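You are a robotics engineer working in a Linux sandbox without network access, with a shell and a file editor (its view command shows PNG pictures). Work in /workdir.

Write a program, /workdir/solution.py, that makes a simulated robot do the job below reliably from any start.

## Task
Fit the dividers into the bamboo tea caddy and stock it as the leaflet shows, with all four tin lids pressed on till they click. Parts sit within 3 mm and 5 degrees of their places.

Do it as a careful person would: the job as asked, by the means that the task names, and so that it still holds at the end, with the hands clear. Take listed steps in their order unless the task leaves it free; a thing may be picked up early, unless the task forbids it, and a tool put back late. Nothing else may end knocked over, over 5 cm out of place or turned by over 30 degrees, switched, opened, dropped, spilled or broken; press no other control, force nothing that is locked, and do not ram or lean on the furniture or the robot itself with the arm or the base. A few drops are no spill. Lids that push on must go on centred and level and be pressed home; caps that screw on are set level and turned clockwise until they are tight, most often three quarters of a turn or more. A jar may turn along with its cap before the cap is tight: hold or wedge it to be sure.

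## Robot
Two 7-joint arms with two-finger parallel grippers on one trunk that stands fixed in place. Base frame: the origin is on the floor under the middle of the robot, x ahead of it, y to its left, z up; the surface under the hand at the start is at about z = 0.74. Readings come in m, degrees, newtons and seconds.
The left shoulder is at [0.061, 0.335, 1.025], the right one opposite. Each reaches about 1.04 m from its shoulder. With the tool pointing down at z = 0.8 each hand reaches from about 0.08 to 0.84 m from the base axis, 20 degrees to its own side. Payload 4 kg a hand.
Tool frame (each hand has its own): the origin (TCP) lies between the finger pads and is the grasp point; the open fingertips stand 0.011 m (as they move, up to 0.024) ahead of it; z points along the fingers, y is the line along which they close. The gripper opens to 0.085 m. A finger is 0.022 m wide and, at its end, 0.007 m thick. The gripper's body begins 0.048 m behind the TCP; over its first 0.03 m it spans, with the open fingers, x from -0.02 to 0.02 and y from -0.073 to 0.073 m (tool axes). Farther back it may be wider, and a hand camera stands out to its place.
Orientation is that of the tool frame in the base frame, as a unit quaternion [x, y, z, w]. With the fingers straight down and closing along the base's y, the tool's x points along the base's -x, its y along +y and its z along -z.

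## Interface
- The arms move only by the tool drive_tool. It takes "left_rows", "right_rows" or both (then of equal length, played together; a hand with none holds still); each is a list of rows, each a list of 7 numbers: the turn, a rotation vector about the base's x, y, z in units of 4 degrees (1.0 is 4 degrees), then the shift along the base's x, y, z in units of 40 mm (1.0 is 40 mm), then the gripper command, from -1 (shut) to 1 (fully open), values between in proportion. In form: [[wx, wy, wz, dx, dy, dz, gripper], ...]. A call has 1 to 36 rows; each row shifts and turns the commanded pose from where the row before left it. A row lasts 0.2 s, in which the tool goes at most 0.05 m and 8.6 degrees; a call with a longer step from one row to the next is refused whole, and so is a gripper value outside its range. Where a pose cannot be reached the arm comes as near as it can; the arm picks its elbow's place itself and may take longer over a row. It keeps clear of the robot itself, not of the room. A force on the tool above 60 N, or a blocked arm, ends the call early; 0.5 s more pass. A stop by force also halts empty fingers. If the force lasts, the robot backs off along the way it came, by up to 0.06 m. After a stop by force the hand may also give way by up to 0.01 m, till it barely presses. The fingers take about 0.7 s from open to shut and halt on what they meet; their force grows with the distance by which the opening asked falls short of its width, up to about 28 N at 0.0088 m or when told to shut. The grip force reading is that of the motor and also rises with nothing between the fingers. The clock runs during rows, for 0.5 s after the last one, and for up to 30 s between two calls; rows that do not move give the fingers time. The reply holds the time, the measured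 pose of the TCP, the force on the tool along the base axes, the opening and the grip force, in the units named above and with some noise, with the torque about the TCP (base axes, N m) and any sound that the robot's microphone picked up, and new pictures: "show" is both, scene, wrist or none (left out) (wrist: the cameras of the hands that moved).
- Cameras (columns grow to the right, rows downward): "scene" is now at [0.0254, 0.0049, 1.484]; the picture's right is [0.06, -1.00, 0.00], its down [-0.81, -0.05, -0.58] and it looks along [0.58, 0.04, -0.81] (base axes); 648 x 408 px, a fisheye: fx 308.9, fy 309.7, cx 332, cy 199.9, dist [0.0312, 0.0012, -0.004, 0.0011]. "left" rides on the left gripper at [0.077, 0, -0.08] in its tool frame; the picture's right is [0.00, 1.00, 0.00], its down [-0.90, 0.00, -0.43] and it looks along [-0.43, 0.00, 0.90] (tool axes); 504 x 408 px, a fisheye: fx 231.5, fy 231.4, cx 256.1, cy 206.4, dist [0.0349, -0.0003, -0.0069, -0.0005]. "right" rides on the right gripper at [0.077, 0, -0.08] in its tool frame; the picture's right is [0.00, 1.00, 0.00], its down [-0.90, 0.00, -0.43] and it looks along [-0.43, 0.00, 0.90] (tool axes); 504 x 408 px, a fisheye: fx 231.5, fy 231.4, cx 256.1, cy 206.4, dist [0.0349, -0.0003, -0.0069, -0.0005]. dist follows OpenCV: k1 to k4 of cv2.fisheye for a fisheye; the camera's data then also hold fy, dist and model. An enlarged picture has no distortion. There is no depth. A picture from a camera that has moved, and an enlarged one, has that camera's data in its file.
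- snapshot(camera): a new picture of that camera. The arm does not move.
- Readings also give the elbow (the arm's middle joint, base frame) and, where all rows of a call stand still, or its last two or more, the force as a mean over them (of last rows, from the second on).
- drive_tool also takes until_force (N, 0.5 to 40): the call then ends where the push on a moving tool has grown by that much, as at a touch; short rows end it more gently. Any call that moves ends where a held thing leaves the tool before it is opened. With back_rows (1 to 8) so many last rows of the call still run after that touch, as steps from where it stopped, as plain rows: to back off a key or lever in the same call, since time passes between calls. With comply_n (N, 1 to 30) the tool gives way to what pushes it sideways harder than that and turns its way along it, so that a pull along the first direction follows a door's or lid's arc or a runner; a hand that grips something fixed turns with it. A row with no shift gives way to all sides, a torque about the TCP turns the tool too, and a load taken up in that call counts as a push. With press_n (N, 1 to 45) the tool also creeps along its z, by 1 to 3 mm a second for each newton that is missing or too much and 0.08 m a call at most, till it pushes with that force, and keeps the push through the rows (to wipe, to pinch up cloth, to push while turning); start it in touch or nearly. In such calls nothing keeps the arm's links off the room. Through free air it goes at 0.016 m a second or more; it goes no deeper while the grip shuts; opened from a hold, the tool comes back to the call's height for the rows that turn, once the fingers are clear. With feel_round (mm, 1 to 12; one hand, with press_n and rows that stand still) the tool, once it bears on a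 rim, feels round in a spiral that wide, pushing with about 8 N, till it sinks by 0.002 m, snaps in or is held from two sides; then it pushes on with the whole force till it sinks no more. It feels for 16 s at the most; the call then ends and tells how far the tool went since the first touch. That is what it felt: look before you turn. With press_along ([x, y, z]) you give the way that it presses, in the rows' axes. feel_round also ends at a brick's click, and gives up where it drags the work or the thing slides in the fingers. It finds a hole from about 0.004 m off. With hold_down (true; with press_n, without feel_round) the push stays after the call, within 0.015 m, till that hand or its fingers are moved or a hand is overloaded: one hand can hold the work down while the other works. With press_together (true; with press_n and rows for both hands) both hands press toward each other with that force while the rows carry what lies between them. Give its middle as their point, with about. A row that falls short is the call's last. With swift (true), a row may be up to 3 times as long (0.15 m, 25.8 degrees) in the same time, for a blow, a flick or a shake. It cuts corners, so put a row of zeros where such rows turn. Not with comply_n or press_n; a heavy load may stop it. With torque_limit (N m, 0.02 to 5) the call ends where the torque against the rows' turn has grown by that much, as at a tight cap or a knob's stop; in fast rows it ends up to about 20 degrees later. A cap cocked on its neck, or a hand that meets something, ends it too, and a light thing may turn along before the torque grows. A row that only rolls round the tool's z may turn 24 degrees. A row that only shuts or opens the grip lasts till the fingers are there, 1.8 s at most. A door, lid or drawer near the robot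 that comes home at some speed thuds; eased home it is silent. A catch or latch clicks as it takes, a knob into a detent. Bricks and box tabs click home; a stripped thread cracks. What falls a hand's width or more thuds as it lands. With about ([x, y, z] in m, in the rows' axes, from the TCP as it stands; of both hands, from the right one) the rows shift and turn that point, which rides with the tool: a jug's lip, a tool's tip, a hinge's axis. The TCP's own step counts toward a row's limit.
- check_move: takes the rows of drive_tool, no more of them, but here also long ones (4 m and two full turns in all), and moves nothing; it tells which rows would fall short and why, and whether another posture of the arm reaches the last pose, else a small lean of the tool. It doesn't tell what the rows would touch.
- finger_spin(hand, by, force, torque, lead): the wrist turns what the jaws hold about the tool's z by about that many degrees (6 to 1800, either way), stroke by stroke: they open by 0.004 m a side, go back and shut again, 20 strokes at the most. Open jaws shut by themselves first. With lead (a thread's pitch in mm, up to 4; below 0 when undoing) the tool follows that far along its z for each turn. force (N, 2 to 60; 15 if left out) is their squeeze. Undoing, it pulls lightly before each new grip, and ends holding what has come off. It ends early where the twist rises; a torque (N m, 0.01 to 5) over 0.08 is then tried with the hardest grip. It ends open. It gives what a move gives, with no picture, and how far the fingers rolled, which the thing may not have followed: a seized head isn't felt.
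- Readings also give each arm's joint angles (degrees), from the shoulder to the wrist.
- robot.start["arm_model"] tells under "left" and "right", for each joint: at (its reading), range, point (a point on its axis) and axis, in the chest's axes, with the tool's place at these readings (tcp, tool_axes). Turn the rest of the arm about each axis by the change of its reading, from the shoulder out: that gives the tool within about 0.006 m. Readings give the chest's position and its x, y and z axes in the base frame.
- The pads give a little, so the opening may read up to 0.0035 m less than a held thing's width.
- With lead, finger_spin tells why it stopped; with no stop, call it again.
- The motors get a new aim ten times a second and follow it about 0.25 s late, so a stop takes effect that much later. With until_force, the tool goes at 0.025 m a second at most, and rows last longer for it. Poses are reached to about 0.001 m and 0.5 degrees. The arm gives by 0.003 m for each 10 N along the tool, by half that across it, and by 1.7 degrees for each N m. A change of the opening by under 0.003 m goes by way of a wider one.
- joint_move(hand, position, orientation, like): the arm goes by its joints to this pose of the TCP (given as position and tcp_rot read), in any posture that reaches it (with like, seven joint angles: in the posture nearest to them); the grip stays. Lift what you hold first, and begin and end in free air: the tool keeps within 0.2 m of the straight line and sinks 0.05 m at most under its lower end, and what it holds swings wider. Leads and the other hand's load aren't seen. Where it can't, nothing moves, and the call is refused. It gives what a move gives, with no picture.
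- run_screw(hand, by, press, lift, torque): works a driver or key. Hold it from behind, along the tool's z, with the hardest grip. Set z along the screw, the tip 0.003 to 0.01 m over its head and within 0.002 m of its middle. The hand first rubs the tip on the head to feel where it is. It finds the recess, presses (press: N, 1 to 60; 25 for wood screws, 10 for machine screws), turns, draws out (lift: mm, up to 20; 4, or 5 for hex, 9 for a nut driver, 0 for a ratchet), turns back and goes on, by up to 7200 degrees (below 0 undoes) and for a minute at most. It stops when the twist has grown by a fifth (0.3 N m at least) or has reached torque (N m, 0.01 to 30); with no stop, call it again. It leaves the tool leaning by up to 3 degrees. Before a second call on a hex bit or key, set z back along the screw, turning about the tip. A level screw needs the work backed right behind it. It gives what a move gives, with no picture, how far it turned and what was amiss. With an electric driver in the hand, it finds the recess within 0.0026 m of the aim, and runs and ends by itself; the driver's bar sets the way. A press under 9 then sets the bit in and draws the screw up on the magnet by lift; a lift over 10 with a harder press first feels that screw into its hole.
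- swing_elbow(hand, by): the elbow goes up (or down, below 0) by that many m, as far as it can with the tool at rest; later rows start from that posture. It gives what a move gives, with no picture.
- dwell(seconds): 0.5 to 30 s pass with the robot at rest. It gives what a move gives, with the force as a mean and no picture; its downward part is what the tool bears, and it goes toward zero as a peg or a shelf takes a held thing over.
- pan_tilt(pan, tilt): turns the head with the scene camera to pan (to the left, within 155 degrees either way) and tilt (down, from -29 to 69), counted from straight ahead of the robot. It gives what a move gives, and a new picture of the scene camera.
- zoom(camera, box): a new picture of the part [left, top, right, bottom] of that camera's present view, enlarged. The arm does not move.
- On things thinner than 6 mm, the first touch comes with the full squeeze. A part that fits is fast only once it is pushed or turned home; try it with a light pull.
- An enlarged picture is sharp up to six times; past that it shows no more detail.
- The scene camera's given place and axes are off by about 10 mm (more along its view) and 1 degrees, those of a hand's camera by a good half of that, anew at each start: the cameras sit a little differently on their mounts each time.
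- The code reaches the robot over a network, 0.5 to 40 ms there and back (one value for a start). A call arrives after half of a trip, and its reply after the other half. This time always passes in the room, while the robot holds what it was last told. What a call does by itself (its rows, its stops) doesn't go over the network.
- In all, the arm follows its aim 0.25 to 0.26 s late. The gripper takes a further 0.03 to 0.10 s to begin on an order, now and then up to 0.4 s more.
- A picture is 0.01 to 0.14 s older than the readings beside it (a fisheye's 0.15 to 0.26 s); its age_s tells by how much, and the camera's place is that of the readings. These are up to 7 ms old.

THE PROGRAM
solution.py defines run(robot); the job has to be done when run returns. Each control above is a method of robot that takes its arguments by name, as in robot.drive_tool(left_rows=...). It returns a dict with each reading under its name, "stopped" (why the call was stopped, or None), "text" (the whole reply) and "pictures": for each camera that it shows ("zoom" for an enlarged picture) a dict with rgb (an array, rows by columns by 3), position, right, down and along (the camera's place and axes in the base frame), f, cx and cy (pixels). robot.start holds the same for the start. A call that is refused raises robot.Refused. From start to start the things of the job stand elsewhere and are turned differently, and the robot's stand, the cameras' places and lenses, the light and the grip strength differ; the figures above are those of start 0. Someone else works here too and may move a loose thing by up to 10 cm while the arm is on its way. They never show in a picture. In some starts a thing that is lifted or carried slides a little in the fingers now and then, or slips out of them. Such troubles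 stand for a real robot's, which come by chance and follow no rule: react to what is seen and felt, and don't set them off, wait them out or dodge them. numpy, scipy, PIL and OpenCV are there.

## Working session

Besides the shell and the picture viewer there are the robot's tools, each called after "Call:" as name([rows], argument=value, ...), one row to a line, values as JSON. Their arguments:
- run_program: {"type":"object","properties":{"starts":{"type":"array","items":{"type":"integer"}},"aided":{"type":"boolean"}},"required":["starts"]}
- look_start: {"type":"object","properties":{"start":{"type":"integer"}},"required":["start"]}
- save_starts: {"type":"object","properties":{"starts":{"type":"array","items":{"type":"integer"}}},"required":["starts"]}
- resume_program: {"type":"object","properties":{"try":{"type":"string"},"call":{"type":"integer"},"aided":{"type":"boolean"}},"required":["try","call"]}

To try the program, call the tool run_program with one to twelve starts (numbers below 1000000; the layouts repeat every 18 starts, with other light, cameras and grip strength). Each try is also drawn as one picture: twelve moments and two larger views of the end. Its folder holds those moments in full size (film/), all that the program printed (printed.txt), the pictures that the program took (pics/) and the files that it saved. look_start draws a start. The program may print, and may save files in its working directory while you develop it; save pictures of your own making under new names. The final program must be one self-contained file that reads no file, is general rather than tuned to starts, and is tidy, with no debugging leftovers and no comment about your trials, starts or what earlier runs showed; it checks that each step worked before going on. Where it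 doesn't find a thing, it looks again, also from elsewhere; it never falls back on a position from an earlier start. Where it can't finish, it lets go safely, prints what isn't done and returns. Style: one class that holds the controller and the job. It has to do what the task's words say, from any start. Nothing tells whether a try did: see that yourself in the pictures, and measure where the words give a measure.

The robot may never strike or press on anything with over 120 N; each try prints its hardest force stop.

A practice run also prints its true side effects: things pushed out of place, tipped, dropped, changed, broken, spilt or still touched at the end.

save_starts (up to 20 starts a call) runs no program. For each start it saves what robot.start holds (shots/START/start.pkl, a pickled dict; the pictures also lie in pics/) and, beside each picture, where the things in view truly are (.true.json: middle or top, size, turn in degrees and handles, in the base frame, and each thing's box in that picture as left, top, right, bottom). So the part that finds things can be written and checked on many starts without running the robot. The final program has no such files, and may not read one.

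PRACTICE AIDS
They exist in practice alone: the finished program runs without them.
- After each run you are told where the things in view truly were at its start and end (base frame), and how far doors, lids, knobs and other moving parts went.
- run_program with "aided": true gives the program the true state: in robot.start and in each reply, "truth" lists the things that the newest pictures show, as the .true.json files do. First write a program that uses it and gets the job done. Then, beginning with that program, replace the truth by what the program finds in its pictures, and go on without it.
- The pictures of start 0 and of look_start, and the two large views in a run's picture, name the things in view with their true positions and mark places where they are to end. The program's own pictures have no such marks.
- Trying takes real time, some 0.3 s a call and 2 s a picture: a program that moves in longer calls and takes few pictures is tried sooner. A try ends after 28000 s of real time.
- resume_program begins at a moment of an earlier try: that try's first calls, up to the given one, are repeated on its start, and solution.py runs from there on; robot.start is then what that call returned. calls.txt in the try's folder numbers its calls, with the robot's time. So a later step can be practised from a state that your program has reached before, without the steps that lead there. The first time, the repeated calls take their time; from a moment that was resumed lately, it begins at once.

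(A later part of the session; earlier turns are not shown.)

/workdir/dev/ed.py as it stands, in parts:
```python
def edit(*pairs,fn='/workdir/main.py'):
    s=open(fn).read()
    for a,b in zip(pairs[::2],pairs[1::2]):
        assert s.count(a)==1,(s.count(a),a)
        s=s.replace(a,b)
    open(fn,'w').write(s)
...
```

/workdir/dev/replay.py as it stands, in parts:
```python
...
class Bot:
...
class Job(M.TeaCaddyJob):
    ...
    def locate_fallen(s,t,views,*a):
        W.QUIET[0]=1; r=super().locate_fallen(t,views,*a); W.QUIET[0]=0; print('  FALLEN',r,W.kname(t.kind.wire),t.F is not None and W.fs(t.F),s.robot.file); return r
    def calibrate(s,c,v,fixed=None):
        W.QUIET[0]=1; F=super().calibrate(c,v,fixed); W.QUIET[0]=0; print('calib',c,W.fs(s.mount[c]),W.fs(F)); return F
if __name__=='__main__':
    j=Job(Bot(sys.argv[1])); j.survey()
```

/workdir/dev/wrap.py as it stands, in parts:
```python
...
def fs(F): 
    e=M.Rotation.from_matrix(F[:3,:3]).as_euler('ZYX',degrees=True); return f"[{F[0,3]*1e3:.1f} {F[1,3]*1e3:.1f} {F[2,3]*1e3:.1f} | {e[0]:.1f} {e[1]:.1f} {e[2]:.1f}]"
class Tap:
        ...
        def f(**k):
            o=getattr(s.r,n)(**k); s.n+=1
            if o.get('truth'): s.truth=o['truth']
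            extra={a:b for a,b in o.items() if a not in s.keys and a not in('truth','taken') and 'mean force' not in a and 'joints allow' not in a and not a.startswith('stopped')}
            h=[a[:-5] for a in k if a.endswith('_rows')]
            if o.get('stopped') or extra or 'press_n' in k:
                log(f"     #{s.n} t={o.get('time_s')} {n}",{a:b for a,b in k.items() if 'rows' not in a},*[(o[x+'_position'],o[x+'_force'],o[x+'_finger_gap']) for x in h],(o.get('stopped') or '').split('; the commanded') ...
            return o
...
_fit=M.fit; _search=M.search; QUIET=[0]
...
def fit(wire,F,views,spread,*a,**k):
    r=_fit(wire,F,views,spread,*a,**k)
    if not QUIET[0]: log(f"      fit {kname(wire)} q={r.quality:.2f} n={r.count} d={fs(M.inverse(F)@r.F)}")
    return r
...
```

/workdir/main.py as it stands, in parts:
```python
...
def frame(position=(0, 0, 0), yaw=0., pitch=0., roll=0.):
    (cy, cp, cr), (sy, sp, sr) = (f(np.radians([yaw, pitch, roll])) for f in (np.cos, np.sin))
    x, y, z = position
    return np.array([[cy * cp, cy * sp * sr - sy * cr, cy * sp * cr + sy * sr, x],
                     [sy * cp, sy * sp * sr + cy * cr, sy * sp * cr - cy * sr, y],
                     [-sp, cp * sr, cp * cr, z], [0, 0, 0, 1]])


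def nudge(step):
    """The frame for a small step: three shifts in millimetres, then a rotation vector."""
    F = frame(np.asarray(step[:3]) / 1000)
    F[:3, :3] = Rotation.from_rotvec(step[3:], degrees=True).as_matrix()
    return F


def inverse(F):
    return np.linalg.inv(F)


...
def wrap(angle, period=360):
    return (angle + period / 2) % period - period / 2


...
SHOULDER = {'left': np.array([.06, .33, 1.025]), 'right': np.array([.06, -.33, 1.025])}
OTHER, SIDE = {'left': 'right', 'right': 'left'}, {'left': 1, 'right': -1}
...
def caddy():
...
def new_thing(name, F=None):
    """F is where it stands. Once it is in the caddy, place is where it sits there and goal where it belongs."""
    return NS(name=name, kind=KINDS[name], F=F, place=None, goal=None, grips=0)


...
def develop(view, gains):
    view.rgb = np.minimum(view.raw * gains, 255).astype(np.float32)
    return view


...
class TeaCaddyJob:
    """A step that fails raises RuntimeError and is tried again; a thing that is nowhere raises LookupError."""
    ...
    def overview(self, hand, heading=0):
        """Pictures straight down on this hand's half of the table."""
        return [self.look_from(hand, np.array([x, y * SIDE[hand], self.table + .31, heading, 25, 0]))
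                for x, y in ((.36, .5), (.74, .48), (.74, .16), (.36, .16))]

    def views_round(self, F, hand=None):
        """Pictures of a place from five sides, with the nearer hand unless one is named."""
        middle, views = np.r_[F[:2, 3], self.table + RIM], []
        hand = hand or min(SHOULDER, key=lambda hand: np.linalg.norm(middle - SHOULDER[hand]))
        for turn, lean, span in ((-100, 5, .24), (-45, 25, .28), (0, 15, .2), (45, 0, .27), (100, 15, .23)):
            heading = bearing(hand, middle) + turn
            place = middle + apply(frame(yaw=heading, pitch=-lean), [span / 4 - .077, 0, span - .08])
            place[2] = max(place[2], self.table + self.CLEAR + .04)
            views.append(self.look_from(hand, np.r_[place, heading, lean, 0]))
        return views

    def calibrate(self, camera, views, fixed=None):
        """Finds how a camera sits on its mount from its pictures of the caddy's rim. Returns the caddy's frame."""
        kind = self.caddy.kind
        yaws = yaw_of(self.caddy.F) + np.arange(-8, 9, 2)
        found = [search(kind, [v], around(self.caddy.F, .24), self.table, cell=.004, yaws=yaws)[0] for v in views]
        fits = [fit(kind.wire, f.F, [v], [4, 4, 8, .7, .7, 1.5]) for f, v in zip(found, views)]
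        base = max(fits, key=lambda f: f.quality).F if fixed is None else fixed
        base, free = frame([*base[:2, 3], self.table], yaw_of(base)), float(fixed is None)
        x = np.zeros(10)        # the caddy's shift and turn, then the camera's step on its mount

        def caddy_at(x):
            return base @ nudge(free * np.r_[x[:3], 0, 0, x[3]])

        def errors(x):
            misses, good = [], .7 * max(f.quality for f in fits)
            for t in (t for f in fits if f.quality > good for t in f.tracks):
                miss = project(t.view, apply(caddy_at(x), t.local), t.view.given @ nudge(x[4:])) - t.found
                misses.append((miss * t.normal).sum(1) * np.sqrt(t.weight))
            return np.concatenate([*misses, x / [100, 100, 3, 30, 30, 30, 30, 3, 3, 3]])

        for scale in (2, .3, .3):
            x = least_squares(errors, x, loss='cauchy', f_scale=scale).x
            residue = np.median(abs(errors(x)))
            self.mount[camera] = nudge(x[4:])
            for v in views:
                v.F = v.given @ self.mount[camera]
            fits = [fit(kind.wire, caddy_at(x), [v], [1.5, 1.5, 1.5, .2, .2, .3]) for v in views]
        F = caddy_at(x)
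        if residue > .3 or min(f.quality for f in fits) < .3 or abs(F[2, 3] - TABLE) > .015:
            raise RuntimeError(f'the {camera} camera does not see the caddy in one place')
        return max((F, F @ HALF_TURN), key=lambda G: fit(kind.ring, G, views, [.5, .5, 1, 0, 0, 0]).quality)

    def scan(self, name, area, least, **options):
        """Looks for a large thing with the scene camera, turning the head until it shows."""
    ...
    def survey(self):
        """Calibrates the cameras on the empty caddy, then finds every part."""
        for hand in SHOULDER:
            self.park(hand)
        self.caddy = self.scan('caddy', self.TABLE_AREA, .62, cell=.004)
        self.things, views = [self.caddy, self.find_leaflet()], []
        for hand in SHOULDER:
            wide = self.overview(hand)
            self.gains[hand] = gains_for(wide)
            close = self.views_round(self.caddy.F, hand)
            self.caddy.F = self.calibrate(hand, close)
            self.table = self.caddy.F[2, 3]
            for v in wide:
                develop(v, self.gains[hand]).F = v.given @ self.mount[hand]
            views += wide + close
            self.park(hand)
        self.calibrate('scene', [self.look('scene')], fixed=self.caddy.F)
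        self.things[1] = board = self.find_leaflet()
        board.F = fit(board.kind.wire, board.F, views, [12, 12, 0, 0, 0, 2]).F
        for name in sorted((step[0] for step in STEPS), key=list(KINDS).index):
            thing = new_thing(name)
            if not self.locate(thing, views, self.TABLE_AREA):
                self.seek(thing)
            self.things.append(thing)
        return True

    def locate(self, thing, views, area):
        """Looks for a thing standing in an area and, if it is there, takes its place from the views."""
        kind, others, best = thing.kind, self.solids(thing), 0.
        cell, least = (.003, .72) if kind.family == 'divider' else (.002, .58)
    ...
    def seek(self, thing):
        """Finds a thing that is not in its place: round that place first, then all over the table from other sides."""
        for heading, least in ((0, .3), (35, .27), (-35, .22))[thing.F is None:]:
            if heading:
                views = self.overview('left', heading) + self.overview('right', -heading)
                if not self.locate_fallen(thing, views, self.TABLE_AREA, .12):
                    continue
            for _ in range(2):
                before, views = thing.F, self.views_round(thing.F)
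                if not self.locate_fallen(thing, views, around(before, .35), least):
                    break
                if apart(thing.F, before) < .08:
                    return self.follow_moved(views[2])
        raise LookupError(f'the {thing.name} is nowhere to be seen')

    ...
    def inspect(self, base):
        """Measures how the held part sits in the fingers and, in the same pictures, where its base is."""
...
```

```bash
cd /workdir/dev; cat > tcal.py <<'EOF'
from replay import *
import inspect, textwrap
src=textwrap.dedent(inspect.getsource(M.TeaCaddyJob.calibrate))
src=src.replace("    base = max(fits","    print('first',[(round(f.quality,2),W.fs(f.F)) for f in fits])\n    base = max(fits")
src=src.replace("        self.mount[camera] = nudge(x[4:])","        self.mount[camera] = nudge(x[4:]); print(scale,x.round(2),round(residue,3),[round(f.quality,2) for f in fits],W.fs(caddy_at(x)))")
ns=dict(vars(M)); ns.update(W=W,print=print,fit=W._fit,search=W._search); exec(src,ns)
class J(Job):
    calibrate=ns['calibrate']
    def find_leaflet(s):
        if 'right' in s.gains: raise SystemExit
        return super().find_leaflet()
J(Bot(sys.argv[1])).survey()
EOF
timeout 560 python tcal.py 044_start400 2>&1 | tail -70; timeout 560 python tcal.py 045_start400 2>&1 | tail -70
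```

```text
      search caddy 0.84 [656.0 92.0 740.0 | 90.4 0.0 0.0] []
      search leaflet 0.85 [862.0 98.0 740.0 | 0.0 0.0 0.0] []
first [(np.float64(0.88), '[647.5 108.3 740.8 | 87.6 -1.0 0.3]'), (np.float64(0.85), '[642.3 105.8 739.1 | 87.3 -0.3 0.6]'), (np.float64(0.88), '[641.8 100.6 739.8 | 87.5 0.4 0.6]'), (np.float64(0.82), '[644.9 95.6 741.1 | 87.7 0.9 0.1]'), (np.float64(0.89), '[650.4 95.7 739.5 | 87.4 0.7 -0.7]')]
2 [ 5.66  2.95 -1.23  1.89 -0.13 -2.52  0.55  0.59 -0.32 -1.98] 0.12 [np.float64(0.88), np.float64(0.85), np.float64(0.88), np.float64(0.82), np.float64(0.89)] [647.7 101.5 738.8 | 89.3 0.0 0.0]
0.3 [ 5.64  2.98 -1.23  2.03 -0.15 -2.48  0.57  0.6  -0.28 -2.13] 0.118 [np.float64(0.89), np.float64(0.85), np.float64(0.88), np.float64(0.82), np.float64(0.88)] [647.7 101.5 738.8 | 89.5 0.0 0.0]
0.3 [ 5.64  2.99 -1.23  2.05 -0.16 -2.48  0.57  0.6  -0.28 -2.14] 0.118 [np.float64(0.89), np.float64(0.85), np.float64(0.88), np.float64(0.82), np.float64(0.88)] [647.7 101.5 738.8 | 89.5 0.0 0.0]
first [(np.float64(0.88), '[655.2 104.4 741.0 | -92.4 0.6 0.2]'), (np.float64(0.86), '[650.2 109.7 741.0 | -92.2 0.4 -0.1]'), (np.float64(0.9), '[645.1 108.0 740.5 | -92.2 0.4 -0.4]'), (np.float64(0.89), '[641.7 104.0 739.5 | -92.4 -0.2 -0.3]'), (np.float64(0.88), '[643.2 97.6 740.1 | -92.2 -0.6 -0.3]')]
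2 [5.77 3.68 1.19 0.01 3.88 1.78 0.92 0.23 0.62 0.07] 0.116 [np.float64(0.88), np.float64(0.86), np.float64(0.9), np.float64(0.89), np.float64(0.88)] [648.5 102.1 740.0 | -92.2 0.0 0.0]
0.3 [5.77 3.67 1.18 0.01 3.9  1.8  0.93 0.24 0.61 0.07] 0.116 [np.float64(0.89), np.float64(0.85), np.float64(0.91), np.float64(0.89), np.float64(0.89)] [648.5 102.1 739.9 | -92.2 0.0 0.0]
0.3 [5.77 3.67 1.18 0.01 3.9  1.8  0.93 0.24 0.61 0.07] 0.117 [np.float64(0.89), np.float64(0.85), np.float64(0.91), np.float64(0.89), np.float64(0.89)] [648.5 102.1 739.9 | -92.2 0.0 0.0]
first [(np.float64(0.67), '[649.9 94.2 752.2 | -91.7 -0.2 0.5]')]
2 [ 0.    0.    0.    0.   -0.4   2.92 11.99 -0.44 -0.45  0.6 ] 0.214 [np.float64(0.67)] [648.5 102.1 739.9 | -92.2 0.0 0.0]
0.3 [ 0.    0.    0.    0.    5.32  2.41 13.51 -0.49 -0.8   0.68] 0.213 [np.float64(0.69)] [648.5 102.1 739.9 | -92.2 0.0 0.0]
0.3 [ 0.    0.    0.    0.    5.97  2.33 13.8  -0.5  -0.84  0.7 ] 0.208 [np.float64(0.7)] [648.5 102.1 739.9 | -92.2 0.0 0.0]
      search caddy 0.85 [656.0 96.0 740.0 | 90.4 0.0 0.0] []
      search leaflet 0.85 [862.0 98.0 740.0 | 0.0 0.0 0.0] []
first [(np.float64(0.89), '[647.5 108.2 740.7 | 87.6 -1.0 0.3]'), (np.float64(0.86), '[642.0 105.8 739.2 | 87.3 -0.2 0.6]'), (np.float64(0.88), '[641.8 100.4 739.8 | 87.5 0.5 0.6]'), (np.float64(0.82), '[644.7 95.5 741.3 | 87.7 0.9 0.1]'), (np.float64(0.89), '[650.6 95.6 739.5 | 87.5 0.7 -0.7]')]
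2 [ 5.84  2.88 -1.08  0.98 -0.12 -2.29  0.46  0.65 -0.52 -1.08] 0.107 [np.float64(0.89), np.float64(0.86), np.float64(0.88), np.float64(0.82), np.float64(0.89)] [647.9 101.6 738.9 | 88.4 0.0 0.0]
0.3 [ 5.82  2.89 -1.08  1.08 -0.14 -2.26  0.47  0.66 -0.49 -1.18] 0.106 [np.float64(0.89), np.float64(0.86), np.float64(0.88), np.float64(0.82), np.float64(0.89)] [647.9 101.6 738.9 | 88.5 0.0 0.0]
0.3 [ 5.82  2.9  -1.09  1.08 -0.14 -2.26  0.47  0.66 -0.49 -1.19] 0.105 [np.float64(0.89), np.float64(0.86), np.float64(0.88), np.float64(0.82), np.float64(0.89)] [647.9 101.6 738.9 | 88.5 0.0 0.0]
first [(np.float64(0.89), '[655.2 104.3 741.0 | -92.4 0.6 0.2]'), (np.float64(0.85), '[650.1 109.9 740.9 | -92.1 0.5 -0.1]'), (np.float64(0.9), '[645.1 108.1 740.6 | -92.2 0.3 -0.4]'), (np.float64(0.88), '[641.7 104.0 739.6 | -92.5 -0.2 -0.3]'), (np.float64(0.89), '[643.1 97.5 740.2 | -92.2 -0.5 -0.3]')]
2 [ 5.74  3.58  0.86  0.19  3.81  2.04  1.22  0.29  0.66 -0.11] 0.113 [np.float64(0.89), np.float64(0.85), np.float64(0.9), np.float64(0.88), np.float64(0.89)] [648.4 102.3 739.8 | -92.0 0.0 0.0]
0.3 [ 5.76  3.58  0.82  0.19  3.84  2.03  1.26  0.29  0.65 -0.1 ] 0.111 [np.float64(0.89), np.float64(0.85), np.float64(0.91), np.float64(0.88), np.float64(0.89)] [648.4 102.3 739.7 | -92.0 0.0 0.0]
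0.3 [ 5.76  3.58  0.83  0.18  3.84  2.02  1.26  0.29  0.65 -0.1 ] 0.111 [np.float64(0.89), np.float64(0.85), np.float64(0.91), np.float64(0.88), np.float64(0.89)] [648.4 102.3 739.7 | -92.0 0.0 0.0]
first [(np.float64(0.68), '[649.7 94.0 752.7 | -91.5 -0.3 0.6]')]
2 [ 0.    0.    0.    0.    0.75  3.21 12.8  -0.45 -0.53  0.67] 0.214 [np.float64(0.68)] [648.4 102.3 739.7 | -92.0 0.0 0.0]
0.3 [ 0.    0.    0.    0.    3.97  1.28 13.87 -0.59 -0.73  0.73] 0.211 [np.float64(0.69)] [648.4 102.3 739.7 | -92.0 0.0 0.0]
0.3 [ 0.    0.    0.    0.    4.44  0.61 13.99 -0.63 -0.76  0.73] 0.207 [np.float64(0.7)] [648.4 102.3 739.7 | -92.0 0.0 0.0]
```

```bash
cd /workdir/dev; cat ed.py | head -30; cat > tcal2.py <<'EOF'
from replay import *
W.QUIET[0]=1
class J(Job):
    def calibrate(s,c,*a,**k):
        if c=='scene': raise StopIteration
        F=M.TeaCaddyJob.calibrate(s,c,*a,**k); s.out.append((s.mount[c],F)); return F
for run in sys.argv[1:]:
    j=J(Bot(run)); j.out=[]
    try: j.survey()
    except StopIteration: pass
    except Exception as e: print(run,repr(e)); continue
    (a,A),(b,B)=j.out
    print(run,W.fs(a),W.fs(b),'diff',W.fs(inverse(A)@B),flush=True)
EOF
cd /workdir; R=$(ls runs | grep -E '^(038|039|044|045)_'); cd dev; (timeout 570 python tcal2.py $(echo $R | cut -d' ' -f1-10) > ../tmp/c1.txt 2>&1 &  timeout 570 python tcal2.py $(echo $R | cut -d' ' -f11-) > ../tmp/c2.txt 2>&1; wait); cat ../tmp/c1.txt ../tmp/c2.txt
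```

```text
def edit(*pairs,fn='/workdir/main.py'):
    s=open(fn).read()
    for a,b in zip(pairs[::2],pairs[1::2]):
        assert s.count(a)==1,(s.count(a),a)
        s=s.replace(a,b)
    open(fn,'w').write(s)
def method(name,new,fn='/workdir/main.py'):
    import re
    s=open(fn).read()
    m=re.search(r'^( *)def '+name+r'\(',s,re.M); ind=m.group(1)
    e=re.search(r'\n\n+(?= {0,%d}\S)'%len(ind),s[m.start():]); 
    end=m.start()+e.start() if e else len(s)
    open(fn,'w').write(s[:m.start()]+new.strip('\n')+s[end:])
038_start306 [-7.3 -0.9 -3.0 | 0.3 -0.5 -0.3] [1.8 0.9 5.1 | 0.7 0.2 -0.9] diff [0.5 -0.8 0.3 | 0.2 0.0 0.0]
038_start308 [1.9 0.2 4.6 | -0.1 0.3 -0.6] [-1.1 -2.5 2.1 | 0.2 -0.3 1.0] diff [-0.5 0.5 1.1 | -0.3 0.0 0.0]
038_start309 [-0.1 -4.9 -0.1 | 0.4 0.1 0.1] [-0.0 -1.5 -13.5 | 0.0 -0.5 0.5] diff [-0.0 -0.6 -0.0 | -0.2 0.0 0.0]
038_start320 [-1.0 3.0 -3.0 | 0.3 -0.3 -0.6] [0.5 0.3 5.7 | 0.1 0.2 0.2] diff [-0.8 -0.2 0.3 | 0.1 0.0 0.0]
038_start321 [6.3 -2.9 6.4 | -1.1 0.4 0.2] [-5.9 3.4 -3.8 | 0.3 0.4 -0.2] diff [-0.2 -0.7 1.5 | -0.6 0.0 0.0]
038_start322 [4.9 2.3 8.4 | -0.1 -0.1 0.1] [-0.6 -0.0 11.3 | -0.2 -0.1 0.0] diff [0.5 -1.0 -0.6 | -0.4 0.0 0.0]
039_start328 [5.2 3.1 -7.0 | 0.2 0.1 -0.0] [-3.2 -0.2 -11.7 | 0.1 0.1 -0.3] diff [-0.7 -0.1 0.0 | -0.1 0.0 0.0]
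039_start329 [1.0 -10.5 4.5 | -0.1 0.2 -0.3] [-0.5 1.0 3.6 | 1.0 -0.3 -0.6] diff [0.6 -0.2 0.8 | -0.8 0.0 0.0]
039_start330 [6.6 1.7 1.9 | 0.2 -0.2 -0.0] [-2.4 0.2 3.9 | -0.4 0.3 -0.2] diff [0.3 -0.5 1.7 | 0.2 0.0 0.0]
039_start332 [-0.1 3.3 0.6 | 0.0 -0.1 -0.5] [1.1 0.5 11.6 | 0.5 -0.1 -0.5] diff [0.2 -0.7 -0.9 | -0.1 0.0 0.0]
039_start335 [5.9 -0.2 1.5 | -0.2 -0.2 -0.6] [5.9 -4.3 5.5 | -0.0 -0.3 -0.7] diff [0.0 0.6 0.2 | -0.6 0.0 0.0]
039_start336 [0.7 -1.4 14.7 | -0.6 -0.1 0.4] [-0.2 2.7 -3.1 | -0.2 -0.2 0.6] diff [-0.0 0.9 0.4 | -0.6 0.0 0.0]
044_start400 [-0.2 -2.5 0.6 | -2.1 -0.3 0.6] [3.9 1.8 0.9 | 0.1 0.6 0.2] diff [-0.6 0.9 1.2 | -1.7 0.0 0.0]
044_start401 [-2.4 -2.5 0.9 | 0.2 -0.2 -0.0] [1.0 -5.8 0.6 | -0.4 0.3 0.3] diff [0.6 -0.5 -0.9 | 0.4 0.0 0.0]
044_start402 [9.3 9.7 10.5 | -0.6 0.3 -0.1] [3.3 -1.9 -10.5 | 0.4 0.4 -0.6] diff [0.9 0.1 0.0 | -0.8 0.0 0.0]
044_start403 [1.2 1.8 4.5 | -0.7 0.3 -0.4] [-0.1 -0.6 1.7 | 0.1 -0.8 0.4] diff [-0.6 -0.3 1.3 | -0.4 0.0 0.0]
044_start404 [-1.9 -1.8 -2.5 | 0.4 -0.1 -0.4] [1.9 2.7 11.6 | -0.4 0.0 -0.2] diff [-0.3 -0.3 0.8 | 0.2 0.0 0.0]
044_start405 [8.2 7.9 6.9 | 0.5 -0.2 0.2] [0.1 0.7 -9.8 | 0.7 -0.9 0.0] diff [0.5 -0.8 0.5 | -0.3 0.0 0.0]
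045_start400 [-0.1 -2.3 0.5 | -1.2 -0.5 0.7] [3.8 2.0 1.3 | -0.1 0.7 0.3] diff [-0.7 0.5 0.8 | -0.6 0.0 0.0]
```

```bash
cd /workdir/dev; python - <<'EOF'
from ed import *
edit('''    def calibrate(self, camera, views, fixed=None):
        """Finds how a camera sits on its mount from its pictures of the caddy's rim. Returns the caddy's frame."""
''','''    def calibrate(self, camera, views, wide=(), fixed=None):
        """Finds how a camera sits on its mount from its pictures of the caddy's rim. Returns the caddy's frame.

        The wide views, with the caddy far off their middle, tell the camera's roll from the caddy's turn.
        """
''',
'''        for scale in (2, .3, .3):
            x = least_squares(errors, x, loss='cauchy', f_scale=scale).x
''','''        for scale, spread in ((2, 5), (1, 1.5), (.3, 1.5), (.3, 1.5)):
            x = least_squares(errors, x, loss='cauchy', f_scale=scale).x
''',
'''            for v in views:
                v.F = v.given @ self.mount[camera]
            fits = [fit(kind.wire, caddy_at(x), [v], [1.5, 1.5, 1.5, .2, .2, .3]) for v in views]
''','''            for v in (*views, *wide):
                v.F = v.given @ self.mount[camera]
            fits = [fit(kind.wire, caddy_at(x), [v], [spread, spread, 1.5, .2, .2, spread / 5]) for v in (*views, *wide)]
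''',
'''min(f.quality for f in fits) < .3 or abs''','''min(f.quality for f in fits[:len(views)]) < .3 or abs''',
'''            close = self.views_round(self.caddy.F, hand)
            self.caddy.F = self.calibrate(hand, close)
            self.table = self.caddy.F[2, 3]
            for v in wide:
                develop(v, self.gains[hand]).F = v.given @ self.mount[hand]
''','''            wide, close = [develop(v, self.gains[hand]) for v in wide], self.views_round(self.caddy.F, hand)
            self.caddy.F = self.calibrate(hand, close, wide)
            self.table = self.caddy.F[2, 3]
''')
edit('''    def calibrate(s,c,v,fixed=None):
        QUIET[0]=1
        try: F=super().calibrate(c,v,fixed)''','''    def calibrate(s,c,*a,**k):
        QUIET[0]=1
        try: F=super().calibrate(c,*a,**k)''',fn='/workdir/dev/wrap.py')
edit('''    def calibrate(s,c,v,fixed=None):
        W.QUIET[0]=1; F=super().calibrate(c,v,fixed)''','''    def calibrate(s,c,*a,**k):
        W.QUIET[0]=1; F=super().calibrate(c,*a,**k)''',fn='/workdir/dev/replay.py')
EOF
timeout 200 python tcal.py 044_start400 2>&1 | sed 's/np.float64//g' | head -14
cd /workdir; R=$(ls runs | grep -E '^(038|039|044|045)_'); cd dev; (timeout 370 python tcal2.py $(echo $R | cut -d' ' -f1-10) > ../tmp/c1.txt 2>&1 &  timeout 370 python tcal2.py $(echo $R | cut -d' ' -f11-) > ../tmp/c2.txt 2>&1; wait); cat ../tmp/c1.txt ../tmp/c2.txt
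```

```text
      search caddy 0.84 [656.0 92.0 740.0 | 90.4 0.0 0.0] []
      search leaflet 0.85 [862.0 98.0 740.0 | 0.0 0.0 0.0] []
first [((0.88), '[647.5 108.3 740.8 | 87.6 -1.0 0.3]'), ((0.85), '[642.3 105.8 739.1 | 87.3 -0.3 0.6]'), ((0.88), '[641.8 100.6 739.8 | 87.5 0.4 0.6]'), ((0.82), '[644.9 95.6 741.1 | 87.7 0.9 0.1]'), ((0.89), '[650.4 95.7 739.5 | 87.4 0.7 -0.7]')]
2 [ 5.66  2.95 -1.23  1.89 -0.13 -2.52  0.55  0.59 -0.32 -1.98] 0.12 [(0.88), (0.85), (0.88), (0.82), (0.89)] [647.7 101.5 738.8 | 89.3 0.0 0.0]
1 [ 5.94  2.67 -0.8   0.31 -0.09 -2.68  0.09  0.55 -0.63 -0.45] 0.165 [(0.89), (0.85), (0.88), (0.82), (0.88), (0.67), (0.71), (0.8), (0.8)] [648.0 101.8 739.2 | 87.8 0.0 0.0]
0.3 [ 5.96  2.67 -0.87  0.3  -0.08 -2.77  0.14  0.54 -0.64 -0.45] 0.165 [(0.88), (0.86), (0.88), (0.82), (0.88), (0.68), (0.7), (0.8), (0.8)] [648.0 101.8 739.1 | 87.8 0.0 0.0]
0.3 [ 5.96  2.67 -0.87  0.3  -0.08 -2.77  0.14  0.54 -0.64 -0.45] 0.165 [(0.88), (0.85), (0.88), (0.82), (0.88), (0.68), (0.7), (0.8), (0.8)] [648.0 101.8 739.1 | 87.8 0.0 0.0]
first [((0.88), '[655.2 104.4 741.0 | -92.4 0.6 0.2]'), ((0.86), '[650.2 109.7 741.0 | -92.2 0.4 -0.1]'), ((0.9), '[645.1 108.0 740.5 | -92.2 0.4 -0.4]'), ((0.89), '[641.7 104.0 739.5 | -92.4 -0.2 -0.3]'), ((0.88), '[643.2 97.6 740.1 | -92.2 -0.6 -0.3]')]
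2 [5.76 3.68 0.83 0.01 3.88 1.78 0.92 0.23 0.62 0.07] 0.116 [(0.88), (0.86), (0.9), (0.89), (0.88)] [648.5 102.1 740.0 | -92.2 0.0 0.0]
1 [5.74 3.67 1.   0.02 3.6  1.55 0.73 0.18 0.68 0.07] 0.142 [(0.88), (0.85), (0.91), (0.89), (0.89), (0.72), (0.71), (0.8), (0.8)] [648.5 102.2 740.1 | -92.2 0.0 0.0]
0.3 [5.75 3.67 0.96 0.03 3.61 1.55 0.77 0.18 0.68 0.07] 0.143 [(0.88), (0.85), (0.91), (0.89), (0.89), (0.73), (0.72), (0.79), (0.8)] [648.5 102.2 740.1 | -92.2 0.0 0.0]
0.3 [5.75 3.67 0.96 0.03 3.61 1.55 0.77 0.18 0.68 0.07] 0.142 [(0.88), (0.85), (0.91), (0.89), (0.89), (0.73), (0.72), (0.79), (0.8)] [648.5 102.2 740.1 | -92.2 0.0 0.0]
first [((0.68), '[649.9 94.2 752.2 | -91.7 -0.2 0.5]')]
2 [ 0.    0.    0.    0.   -0.15  2.93 11.94 -0.43 -0.47  0.6 ] 0.217 [(0.68)] [648.5 102.2 740.1 | -92.2 0.0 0.0]
038_start306 [-7.1 -0.4 -2.8 | -0.1 -0.5 -0.2] [2.1 0.9 4.7 | 0.5 0.2 -0.9] diff [0.3 -0.8 0.7 | 0.0 0.0 0.0]
038_start308 [2.4 -0.0 4.6 | 0.0 0.2 -0.7] [-1.2 -2.5 1.7 | 0.0 -0.3 0.9] diff [-0.6 0.5 1.4 | -0.0 0.0 0.0]
038_start309 [-0.1 -5.2 -0.2 | 0.3 0.1 0.1] [-0.2 -1.8 -14.2 | -0.2 -0.4 0.4] diff [-0.1 -0.7 0.6 | -0.0 0.0 0.0]
038_start320 [-0.5 3.0 -3.1 | 0.4 -0.4 -0.6] [0.9 0.3 5.7 | 0.2 0.0 0.2] diff [-0.7 -0.2 0.1 | 0.1 0.0 0.0]
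038_start321 [6.5 -2.6 6.4 | -0.6 0.2 0.2] [-6.2 3.6 -3.8 | 0.2 0.5 -0.2] diff [-0.2 -0.8 1.6 | -0.0 0.0 0.0]
038_start322 [5.0 2.4 8.4 | 0.3 -0.2 0.1] [-0.2 0.1 11.3 | -0.2 -0.2 0.1] diff [0.4 -0.8 -0.6 | 0.0 0.0 0.0]
039_start328 [5.2 2.8 -7.2 | 0.3 0.1 -0.1] [-3.4 -0.4 -12.0 | 0.0 0.2 -0.4] diff [-0.7 -0.2 0.2 | -0.0 0.0 0.0]
039_start329 [1.7 -10.5 4.2 | -0.2 0.0 -0.3] [-0.6 0.9 3.5 | 0.2 -0.1 -0.6] diff [0.6 -0.2 0.5 | -0.0 0.0 0.0]
039_start330 [6.3 1.6 1.6 | 0.2 -0.1 -0.1] [-2.6 0.2 3.8 | -0.2 0.4 -0.2] diff [0.3 -0.4 1.6 | 0.1 0.0 0.0]
039_start332 [-0.4 3.7 0.7 | -0.1 -0.0 -0.5] [0.9 0.7 11.2 | 0.3 -0.0 -0.5] diff [0.0 -0.9 -0.5 | 0.0 0.0 0.0]
039_start335 [5.6 0.1 1.5 | 0.1 -0.2 -0.5] [6.0 -3.7 5.7 | -0.4 -0.2 -0.6] diff [-0.1 0.5 0.1 | -0.0 0.0 0.0]
039_start336 [0.9 -1.1 14.5 | 0.1 -0.2 0.5] [0.4 2.9 -3.2 | -0.2 -0.3 0.6] diff [0.1 1.0 0.3 | -0.0 0.0 0.0]
044_start400 [-0.1 -2.8 0.1 | -0.5 -0.6 0.5] [3.6 1.5 0.8 | 0.1 0.7 0.2] diff [-0.4 0.5 1.0 | 0.1 0.0 0.0]
044_start401 [-2.0 -2.0 0.9 | 0.2 -0.3 0.1] [1.7 -6.0 0.5 | -0.1 0.1 0.3] diff [0.5 -0.4 -0.8 | 0.1 0.0 0.0]
044_start402 [9.8 9.8 10.5 | 0.1 -0.0 -0.1] [3.9 -2.3 -10.7 | 0.2 0.3 -0.7] diff [0.9 0.0 0.0 | 0.1 0.0 0.0]
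044_start403 [1.3 1.3 3.9 | -0.3 0.2 -0.5] [-0.3 -0.8 1.6 | 0.1 -0.7 0.4] diff [-0.5 -0.2 0.8 | -0.0 0.0 0.0]
044_start404 [-1.8 -2.0 -2.5 | 0.1 -0.1 -0.4] [1.6 2.7 11.4 | -0.4 0.1 -0.2] diff [-0.3 -0.4 1.0 | 0.0 0.0 0.0]
044_start405 [8.4 8.2 6.8 | 0.3 -0.2 0.3] [-0.5 1.0 -9.8 | 0.2 -0.7 0.1] diff [0.4 -0.8 0.5 | 0.0 0.0 0.0]
045_start400 [-0.3 -2.7 0.2 | -0.4 -0.6 0.6] [3.7 1.5 1.2 | 0.1 0.7 0.2] diff [-0.5 0.5 0.5 | 0.1 0.0 0.0]
```

```bash
cd /workdir/dev; python - <<'EOF'
from ed import *
edit('''            thing = new_thing(name)
            if not self.locate(thing, views, self.TABLE_AREA):
                self.seek(thing)
            self.things.append(thing)
        return True
''','''            thing = new_thing(name)
            if not (self.locate(thing, views, area) or self.locate(thing, self.whole_table(20), area)):
                try:
                    self.seek(thing)
                except LookupError as trouble:
                    raise RuntimeError(trouble) from None
            self.things.append(thing)
        return True
''',
'''        self.caddy = self.scan('caddy', self.TABLE_AREA, .62, cell=.004)
        self.things, views = [self.caddy, self.find_leaflet()], []
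''','''        area, views = self.TABLE_AREA, []
        self.caddy = self.scan('caddy', area, .62, cell=.004)
        self.things = [self.caddy, self.find_leaflet()]
''',
'''            if heading:
                views = self.overview('left', heading) + self.overview('right', -heading)
                if not self.locate_fallen(thing, views, self.TABLE_AREA, .12):
                    continue
''','''            if heading and not self.locate_fallen(thing, self.whole_table(heading), self.TABLE_AREA, .12):
                continue
''',
'''    def views_round(self, F, hand=None):''','''    def whole_table(self, heading):
        return [view for hand in SHOULDER for view in self.overview(hand, heading * SIDE[hand])]

    def views_round(self, F, hand=None):''',
'''            fits = [fit(kind.wire, caddy_at(x), [v], [spread, spread, 1.5, .2, .2, spread / 5]) for v in (*views, *wide)]
''','''            fits = [fit(kind.wire, caddy_at(x), [v], [reach, reach, 1.5, .2, .2, reach / 5]) for v in (*views, *wide)]
''','for scale, spread in ((2, 5)','for scale, reach in ((2, 5)')
EOF
cat > tsurv.py <<'EOF'
from replay import *
W.QUIET[0]=1
class J(Job):
    def calibrate(s,c,*a,**k): return M.TeaCaddyJob.calibrate(s,c,*a,**k)
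    def locate(s,t,views,area):
        P=[]; Q=[]
        def se(*a,**k): r=W._search(*a,**k); P.extend(r); return r
        def fi(*a,**k): r=W._fit(*a,**k); Q.append(r); return r
        M.search,M.fit=se,fi
        r=M.TeaCaddyJob.locate(s,t,views,area); M.search,M.fit=W._search,W._fit
        i=[q.F is t.F for q in Q].index(True) if r else 0
        s.out.append((t.name,P[i].score,Q[i].quality if r else 0,P[1].score))
        if not r: raise StopIteration
        return r
for run in sys.argv[1:]:
    j=J(Bot(run)); j.out=[]
    try: j.survey()
    except StopIteration: print('FAILED',end=' ')
    except Exception as e: print(run,repr(e)); continue
    print(run,' '.join(f"{n[:3]}{a*100:.0f}/{q*100:.0f}" for n,a,q,_ in j.out),'next',round(float(j.out[-1][3]),2),flush=True)
EOF
cd /workdir; R=$(ls runs | grep -E '^(038|039|044|045)_'); cd dev; (timeout 575 python tsurv.py $(echo $R | cut -d' ' -f1-10) > ../tmp/c1.txt 2>&1 &  timeout 575 python tsurv.py $(echo $R | cut -d' ' -f11-) > ../tmp/c2.txt 2>&1; wait); cat ../tmp/c1.txt ../tmp/c2.txt
```

```text
038_start306 red88/74 gre82/66 yel90/75 pur88/75 bla69/45 blu76/54 ora86/52 pin83/52 lid92/74 lid86/67 lid83/67 lid83/66 sti69/54 lon90/58 sho88/67 sho82/67 sho83/69 next 0.73
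038_start308 red88/83 gre89/74 yel90/69 pur88/76 bla80/46 blu75/57 ora90/52 pin87/52 lid86/73 lid86/69 lid84/67 lid84/64 sti77/55 lon93/63 sho89/69 sho86/70 sho89/69 next 0.66
038_start309 red90/78 gre84/76 yel91/72 pur81/84 bla69/48 blu87/52 ora88/49 pin83/58 lid84/77 lid86/69 lid78/75 lid87/67 sti66/54 lon89/59 sho93/67 sho93/71 sho88/71 next 0.7
038_start320 red91/77 gre85/79 yel91/76 pur87/78 bla77/47 blu85/59 ora91/58 pin87/56 lid87/71 lid86/71 lid88/67 lid76/62 sti65/59 lon90/66 sho88/68 sho93/68 sho90/71 next 0.7
038_start321 red88/79 gre90/80 yel92/71 pur86/71 bla81/52 blu78/57 ora91/63 pin85/60 lid86/71 lid87/66 lid76/68 lid84/61 sti67/57 lon83/62 sho90/74 sho89/74 sho89/77 next 0.74
038_start322 red88/71 gre84/60 yel91/71 pur85/72 bla81/47 blu92/49 ora88/55 pin83/53 lid88/71 lid88/64 lid88/59 lid75/68 sti74/57 lon94/57 sho91/67 sho92/63 sho88/62 next 0.69
039_start335 red93/72 gre88/76 yel87/63 pur86/81 bla73/45 blu88/52 ora87/53 pin82/57 lid85/68 lid77/72 lid76/67 lid75/62 sti76/51 lon95/56 sho92/57 sho91/55 sho92/57 next 0.7
039_start336 red87/81 gre84/80 yel89/72 pur86/80 bla77/46 blu79/57 ora86/52 pin90/51 lid92/73 lid85/69 lid85/67 lid86/59 sti78/52 lon93/61 sho91/69 sho90/68 sho92/65 next 0.68
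044_start400 red85/79 gre87/75 yel92/70 pur88/80 bla79/44 blu91/50 ora86/53 pin84/52 lid89/74 lid86/75 lid86/64 lid78/66 sti76/57 lon87/63 sho86/66 sho84/63 sho85/60 next 0.73
044_start401 red90/81 gre83/74 yel87/73 pur86/82 bla79/47 blu86/50 ora92/62 pin89/53 lid85/75 lid88/70 lid79/74 lid88/65 sti74/65 lon94/62 sho86/63 sho88/68 sho88/64 next 0.7
044_start402 red89/80 gre86/80 yel94/68 pur87/80 bla73/54 blu91/53 ora88/49 pin88/53 lid87/75 lid79/74 lid84/67 lid76/72 sti61/53 lon94/62 sho94/59 sho88/61 sho90/57 next 0.79
044_start403 red87/82 gre83/76 yel78/83 pur84/75 bla80/45 blu91/52 ora89/52 pin85/48 lid87/70 lid83/74 lid84/70 lid85/61 sti72/57 lon94/57 sho90/64 sho92/67 sho90/69 next 0.71
```

```bash
cd /workdir; cat > solution.py <<'EOF'
import sys; sys.path.insert(0,'/workdir/dev'); import wrap
miss={'stirrer pot':1,'long divider':1,'black tin':1,'short divider':2}
old=wrap.Job.locate
def locate(s,t,v,a):
    if miss.get(t.name):
        miss[t.name]-=1; wrap.log('  FORCED MISS',t.name); return False
    return old(s,t,v,a)
wrap.Job.locate=locate
def run(robot): wrap.go(robot,limit=0)
EOF
```

```text
(no output)
```

Call:
run_program(starts=[402,400], aided=true)

```text
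start 402: the program ran to its end; ended at 473 s after 178 calls; force stops 0; side effects: none; picture: runs/046_start402/film.png
truly, at the start (base frame, m): bamboo tea caddy middle [0.501, 0.108, 0.762], turned 123.0 degrees; long divider middle [0.525, 0.538, 0.766], turned 0.0 degrees; short divider middle [0.525, 0.5, 0.766], turned -90.0 degrees; short divider middle [0.525, 0.462, 0.766], turned -90.0 degrees; short divider middle [0.525, 0.424, 0.766], turned -90.0 degrees; black coffee tin middle [0.572, -0.416, 0.771], turned -101.0 degrees; blue sugar tin middle [0.536, -0.176, 0.775], turned -82.0 degrees; orange cocoa tin middle [0.506, -0.285, 0.775], turned 164.0 degrees; pink whitener tin middle [0.408, -0.303, 0.775], turned -90.0 degrees; red tea packet middle [0.637, -0.177, 0.801], turned -107.0 degrees; green tea packet middle [0.719, -0.426, 0.797], turned -89.0 degrees; yellow tea packet middle [0.641, 0.435, 0.801], turned -180.0 degrees; purple tea packet middle [0.804, -0.321, 0.797], turned 149.0 degrees; stirrer pot middle [0.507, 0.35, 0.793], turned -124.0 degrees; tin lid middle [0.408, -0.22, 0.755], turned -90.0 degrees; tin lid middle [0.408, -0.137, 0.755], turned -90.0 degrees
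truly, at the end (base frame, m): bamboo tea caddy middle [0.501, 0.108, 0.762], turned 123.0 degrees; long divider middle [0.525, 0.538, 0.766], turned 0.0 degrees; short divider middle [0.525, 0.5, 0.766], turned -90.0 degrees; short divider middle [0.525, 0.462, 0.766], turned -90.0 degrees; short divider middle [0.525, 0.424, 0.766], turned -90.0 degrees; black coffee tin middle [0.572, -0.416, 0.771], turned -101.0 degrees; blue sugar tin middle [0.536, -0.176, 0.775], turned -82.0 degrees; orange cocoa tin middle [0.506, -0.285, 0.775], turned 164.0 degrees; pink whitener tin middle [0.408, -0.303, 0.775], turned -90.0 degrees; red tea packet middle [0.637, -0.177, 0.801], turned -107.0 degrees; green tea packet middle [0.719, -0.426, 0.797], turned -89.0 degrees; yellow tea packet middle [0.641, 0.435, 0.801], turned -180.0 degrees; purple tea packet middle [0.804, -0.321, 0.797], turned 149.0 degrees; stirrer pot middle [0.507, 0.35, 0.793], turned -124.0 degrees; tin lid middle [0.408, -0.22, 0.755], turned -90.0 degrees; tin lid middle [0.408, -0.137, 0.755], turned -90.0 degrees
Stopped: dev limit. Not done: long divider, short divider, short divider, short divider, black tin, blue tin, orange tin, pink tin, lid, lid, lid, lid, red packet, green packet, yellow packet, purple packet, stirrer pot, the last check

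start 400: the program ran to its end; ended at 479 s after 177 calls; force stops 0; side effects: none; picture: runs/046_start400/film.png
truly, at the start (base frame, m): bamboo tea caddy middle [0.647, 0.073, 0.762], turned -92.0 degrees; long divider middle [0.601, 0.518, 0.766], turned 7.0 degrees; short divider middle [0.606, 0.48, 0.766], turned -83.0 degrees; short divider middle [0.611, 0.442, 0.766], turned -83.0 degrees; short divider middle [0.615, 0.404, 0.766], turned -83.0 degrees; black coffee tin middle [0.577, -0.349, 0.775], turned -91.0 degrees; blue sugar tin middle [0.579, -0.183, 0.775], turned -91.0 degrees; orange cocoa tin middle [0.631, -0.274, 0.775], turned -79.0 degrees; pink whitener tin middle [0.499, -0.07, 0.771], turned 2.0 degrees; red tea packet middle [0.939, -0.294, 0.797], turned 70.0 degrees; green tea packet middle [0.603, -0.445, 0.797], turned 2.0 degrees; yellow tea packet middle [0.666, 0.36, 0.801], turned -159.0 degrees; purple tea packet middle [0.788, -0.491, 0.797], turned -123.0 degrees; stirrer pot middle [0.776, 0.155, 0.789], turned -125.0 degrees; tin lid middle [0.501, -0.464, 0.752], turned -82.0 degrees; tin lid middle [0.485, -0.218, 0.755], turned 25.0 degrees
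truly, at the end (base frame, m): bamboo tea caddy middle [0.647, 0.073, 0.762], turned -92.0 degrees; long divider middle [0.601, 0.518, 0.766], turned 7.0 degrees; short divider middle [0.606, 0.48, 0.766], turned -83.0 degrees; short divider middle [0.611, 0.442, 0.766], turned -83.0 degrees; short divider middle [0.615, 0.404, 0.766], turned -83.0 degrees; black coffee tin middle [0.577, -0.349, 0.775], turned -91.0 degrees; blue sugar tin middle [0.579, -0.183, 0.775], turned -91.0 degrees; orange cocoa tin middle [0.631, -0.274, 0.775], turned -79.0 degrees; pink whitener tin middle [0.499, -0.07, 0.771], turned 2.0 degrees; red tea packet middle [0.939, -0.294, 0.797], turned 70.0 degrees; green tea packet middle [0.603, -0.445, 0.797], turned 2.0 degrees; yellow tea packet middle [0.666, 0.36, 0.801], turned -159.0 degrees; purple tea packet middle [0.788, -0.491, 0.797], turned -123.0 degrees; stirrer pot middle [0.776, 0.155, 0.789], turned -125.0 degrees; tin lid middle [0.501, -0.464, 0.752], turned -82.0 degrees; tin lid middle [0.485, -0.218, 0.755], turned 25.0 degrees
Stopped: dev limit. Not done: long divider, short divider, short divider, short divider, black tin, blue tin, orange tin, pink tin, lid, lid, lid, lid, red packet, green packet, yellow packet, purple packet, stirrer pot, the last check
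```

```bash
cd /workdir; for s in 402 400; do grep -E 'FORCED|FOUND|calib|TRUE|!!|search (stirrer|long|short|black)' runs/046_start$s/dev.txt | cut -c1-150; echo; done
```

```text
calib left [9.5 9.1 11.0 | 0.1 0.0 -0.1] [515.4 83.5 738.1 | 122.5 0.0 0.0]
calib right [3.6 -1.7 -11.2 | 0.2 0.3 -0.6] [514.6 84.3 739.3 | 122.5 0.0 0.0]
calib scene [4.7 -10.7 -2.5 | -0.6 -0.4 -0.6] [514.6 84.3 739.3 | 122.5 0.0 0.0]
  FORCED MISS black tin
      search black tin 0.72 [568.0 -416.0 741.3 | 0.0 0.0 0.0] [0.52, 0.51, 0.51, 0.5]
  FORCED MISS stirrer pot
      search stirrer pot 0.69 [506.0 352.0 741.3 | 0.0 0.0 0.0] [0.54, 0.54, 0.53, 0.53]
  FORCED MISS long divider
      search long divider 0.95 [524.0 538.0 741.3 | 0.0 0.0 0.0] [0.68, 0.67, 0.67, 0.65]
  FORCED MISS short divider
  FORCED MISS short divider
  FOUND True short divider [524.5 423.8 742.9 | -0.0 0.4 -0.1] TRUE-err [-0.4 -0.2 -1.1] yaw -0.0 tilt 0 [145, 148, 150, 152, 157, 160, 162, 164] cpu 
  FOUND True short divider [524.3 499.8 742.1 | 0.1 0.2 0.8] TRUE-err [-0.6 -0.5 -1.9] yaw 0.1 tilt 0 [169, 171, 173, 175, 177] cpu 35
      search short divider 0.89 [524.0 460.0 741.3 | 0.0 0.0 0.0] [0.87, 0.79, 0.68, 0.67]
      search short divider 0.89 [524.0 460.0 741.3 | 0.0 0.0 0.0] [0.79, 0.7, 0.68, 0.67]
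   caddy [514.6 84.3 739.3 | 122.5 0.0 0.0] TRUE-err [-1.7  0.3 -0.7] yaw -0.5 tilt 0
   red packet [636.0 -177.0 743.7 | 72.7 0.0 0.0] TRUE-err [-1.   0.   0.2] yaw -0.3 tilt 0
   green packet [717.6 -425.2 739.8 | 0.9 0.0 0.0] TRUE-err [-1.4  0.8  0.3] yaw -0.1 tilt 0
   yellow packet [640.3 434.5 742.7 | 0.3 0.0 0.0] TRUE-err [-0.7 -0.5 -0.8] yaw 0.3 tilt 0
   purple packet [802.7 -320.3 739.8 | 58.3 0.0 0.0] TRUE-err [-1.3  0.7  0.3] yaw -0.7 tilt 0
   black tin [570.6 -416.0 740.6 | 0.0 0.0 0.0] TRUE-err [-1.4 -0.   0.6] yaw 0.0 tilt 0
   blue tin [535.3 -176.9 744.0 | 0.0 0.0 0.0] TRUE-err [-0.7 -0.9  0. ] yaw 0.0 tilt 0
   orange tin [505.0 -285.1 744.5 | 0.0 0.0 0.0] TRUE-err [-1.  -0.1  0.5] yaw 0.0 tilt 0
   pink tin [406.7 -302.9 743.3 | 0.0 0.0 0.0] TRUE-err [-1.3  0.1 -0.7] yaw 0.0 tilt 0
   lid [421.1 363.7 743.2 | 0.0 0.0 0.0] TRUE-err [ 13.1 500.7  -0.3] yaw 0.0 tilt 0
   lid [407.2 -136.6 745.2 | 0.0 0.0 0.0] TRUE-err [-0.8  0.4  1.7] yaw 0.0 tilt 0
   lid [449.3 608.8 739.7 | 0.0 0.0 0.0] TRUE-err [ 41.3 745.8  -3.8] yaw 0.0 tilt 0
   lid [407.3 -219.3 744.8 | 0.0 0.0 0.0] TRUE-err [-0.7  0.7  1.3] yaw 0.0 tilt 0
   stirrer pot [506.2 349.8 744.7 | 0.0 0.0 0.0] TRUE-err [-0.8 -0.2  0.7] yaw 0.0 tilt 0
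   long divider [524.2 537.8 743.3 | -0.1 0.0 0.0] TRUE-err [-0.8 -0.2 -0.7] yaw -0.1 tilt 0
   short divider [524.3 499.8 742.1 | 0.1 0.2 0.8] TRUE-err [-0.6 -0.5 -1.9] yaw 0.1 tilt 0
   short divider [524.2 423.9 742.6 | -0.2 0.0 0.0] TRUE-err [-0.8 -0.1 -1.4] yaw -0.2 tilt 0
   short divider [524.1 461.3 743.0 | -0.3 0.0 0.0] TRUE-err [-0.9 -0.7 -1. ] yaw -0.3 tilt 0
  !! Stopped: dev limit. Not done: long divider, short divider, short divider, short divider, black tin, blue tin, orange tin, pink tin, lid, lid, lid

calib left [-0.3 -2.2 -0.4 | -0.5 -0.6 0.6] [647.9 101.7 739.8 | -92.2 0.0 0.0]
calib right [3.7 1.7 1.5 | 0.1 0.7 0.2] [648.5 102.2 739.5 | -92.2 0.0 0.0]
calib scene [8.2 2.3 15.2 | 0.8 -1.0 -0.6] [648.5 102.2 739.5 | -92.2 0.0 0.0]
  FORCED MISS black tin
      search black tin 0.80 [578.0 -348.0 741.5 | 0.0 0.0 0.0] [0.51, 0.5, 0.5, 0.5]
  FORCED MISS stirrer pot
      search stirrer pot 0.74 [778.0 156.0 741.5 | 0.0 0.0 0.0] [0.53, 0.52, 0.52, 0.52]
  FORCED MISS long divider
      search long divider 0.90 [599.0 517.0 741.5 | 6.7 0.0 0.0] [0.66, 0.63, 0.63, 0.63]
  FORCED MISS short divider
  FORCED MISS short divider
  FOUND True short divider [605.6 480.7 744.6 | 7.3 0.1 0.7] TRUE-err [-0.4  0.4  0.6] yaw 0.3 tilt 0 [144, 147, 149, 151, 156, 159, 161, 163] cpu 64
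  FOUND True short divider [605.7 480.1 743.3 | 7.4 -0.1 0.4] TRUE-err [-0.4 -0.1 -0.7] yaw 0.4 tilt 0 [168, 170, 172, 174, 176] cpu 33
      search short divider 0.86 [617.0 406.0 741.5 | 6.1 0.0 0.0] [0.85, 0.73, 0.67, 0.67]
      search short divider 0.85 [608.0 442.0 741.5 | 6.1 0.0 0.0] [0.73, 0.67, 0.67, 0.66]
   caddy [648.5 102.2 739.5 | -92.2 0.0 0.0] TRUE-err [ 0.4  0.7 -0.5] yaw -0.2 tilt 0
   red packet [939.6 -293.0 740.4 | 70.5 0.0 0.0] TRUE-err [0.6 1.  0.9] yaw 0.5 tilt 0
   green packet [603.6 -444.4 740.2 | 1.9 0.0 0.0] TRUE-err [0.6 0.6 0.7] yaw -0.1 tilt 0
   yellow packet [665.7 360.2 744.1 | 22.3 0.0 0.0] TRUE-err [-0.3  0.2  0.6] yaw 1.3 tilt 0
   purple packet [789.3 -489.8 740.6 | 57.5 0.0 0.0] TRUE-err [1.3 1.2 1.1] yaw 0.5 tilt 0
   black tin [577.6 -347.8 741.6 | 0.0 0.0 0.0] TRUE-err [ 0.6  1.2 -2.4] yaw 0.0 tilt 0
   blue tin [579.7 -182.9 744.6 | 0.0 0.0 0.0] TRUE-err [0.7 0.1 0.6] yaw 0.0 tilt 0
   orange tin [631.0 -273.8 745.6 | 0.0 0.0 0.0] TRUE-err [0.  0.2 1.6] yaw 0.0 tilt 0
   pink tin [498.8 -70.2 738.5 | 0.0 0.0 0.0] TRUE-err [-0.2 -0.2 -1.5] yaw 0.0 tilt 0
   lid [501.4 -462.8 741.7 | 0.0 0.0 0.0] TRUE-err [0.4 1.2 1.2] yaw 0.0 tilt 0
   lid [491.0 25.6 740.2 | 0.0 0.0 0.0] TRUE-err [  6.  243.6  -3.3] yaw 0.0 tilt 0
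   lid [487.4 179.6 740.3 | 0.0 0.0 0.0] TRUE-err [  2.4 397.6  -3.2] yaw 0.0 tilt 0
   lid [485.4 -216.5 744.7 | 0.0 0.0 0.0] TRUE-err [0.4 1.5 1.2] yaw 0.0 tilt 0
   stirrer pot [776.9 154.9 741.7 | 0.0 0.0 0.0] TRUE-err [ 0.9 -0.1  1.7] yaw 0.0 tilt 0
   long divider [600.9 517.7 744.0 | 7.3 0.0 0.0] TRUE-err [-0.1 -0.3  0. ] yaw 0.3 tilt 0
   short divider [605.7 480.1 743.3 | 7.4 -0.1 0.4] TRUE-err [-0.4 -0.1 -0.7] yaw 0.4 tilt 0
   short divider [616.2 405.1 744.3 | 7.3 0.0 0.0] TRUE-err [1.2 1.1 0.3] yaw 0.3 tilt 0
   short divider [611.1 442.5 744.1 | 7.4 0.0 0.0] TRUE-err [0.1 0.5 0.1] yaw 0.4 tilt 0
  !! Stopped: dev limit. Not done: long divider, short divider, short divider, short divider, black tin, blue tin, orange tin, pink tin, lid, lid, lid
```

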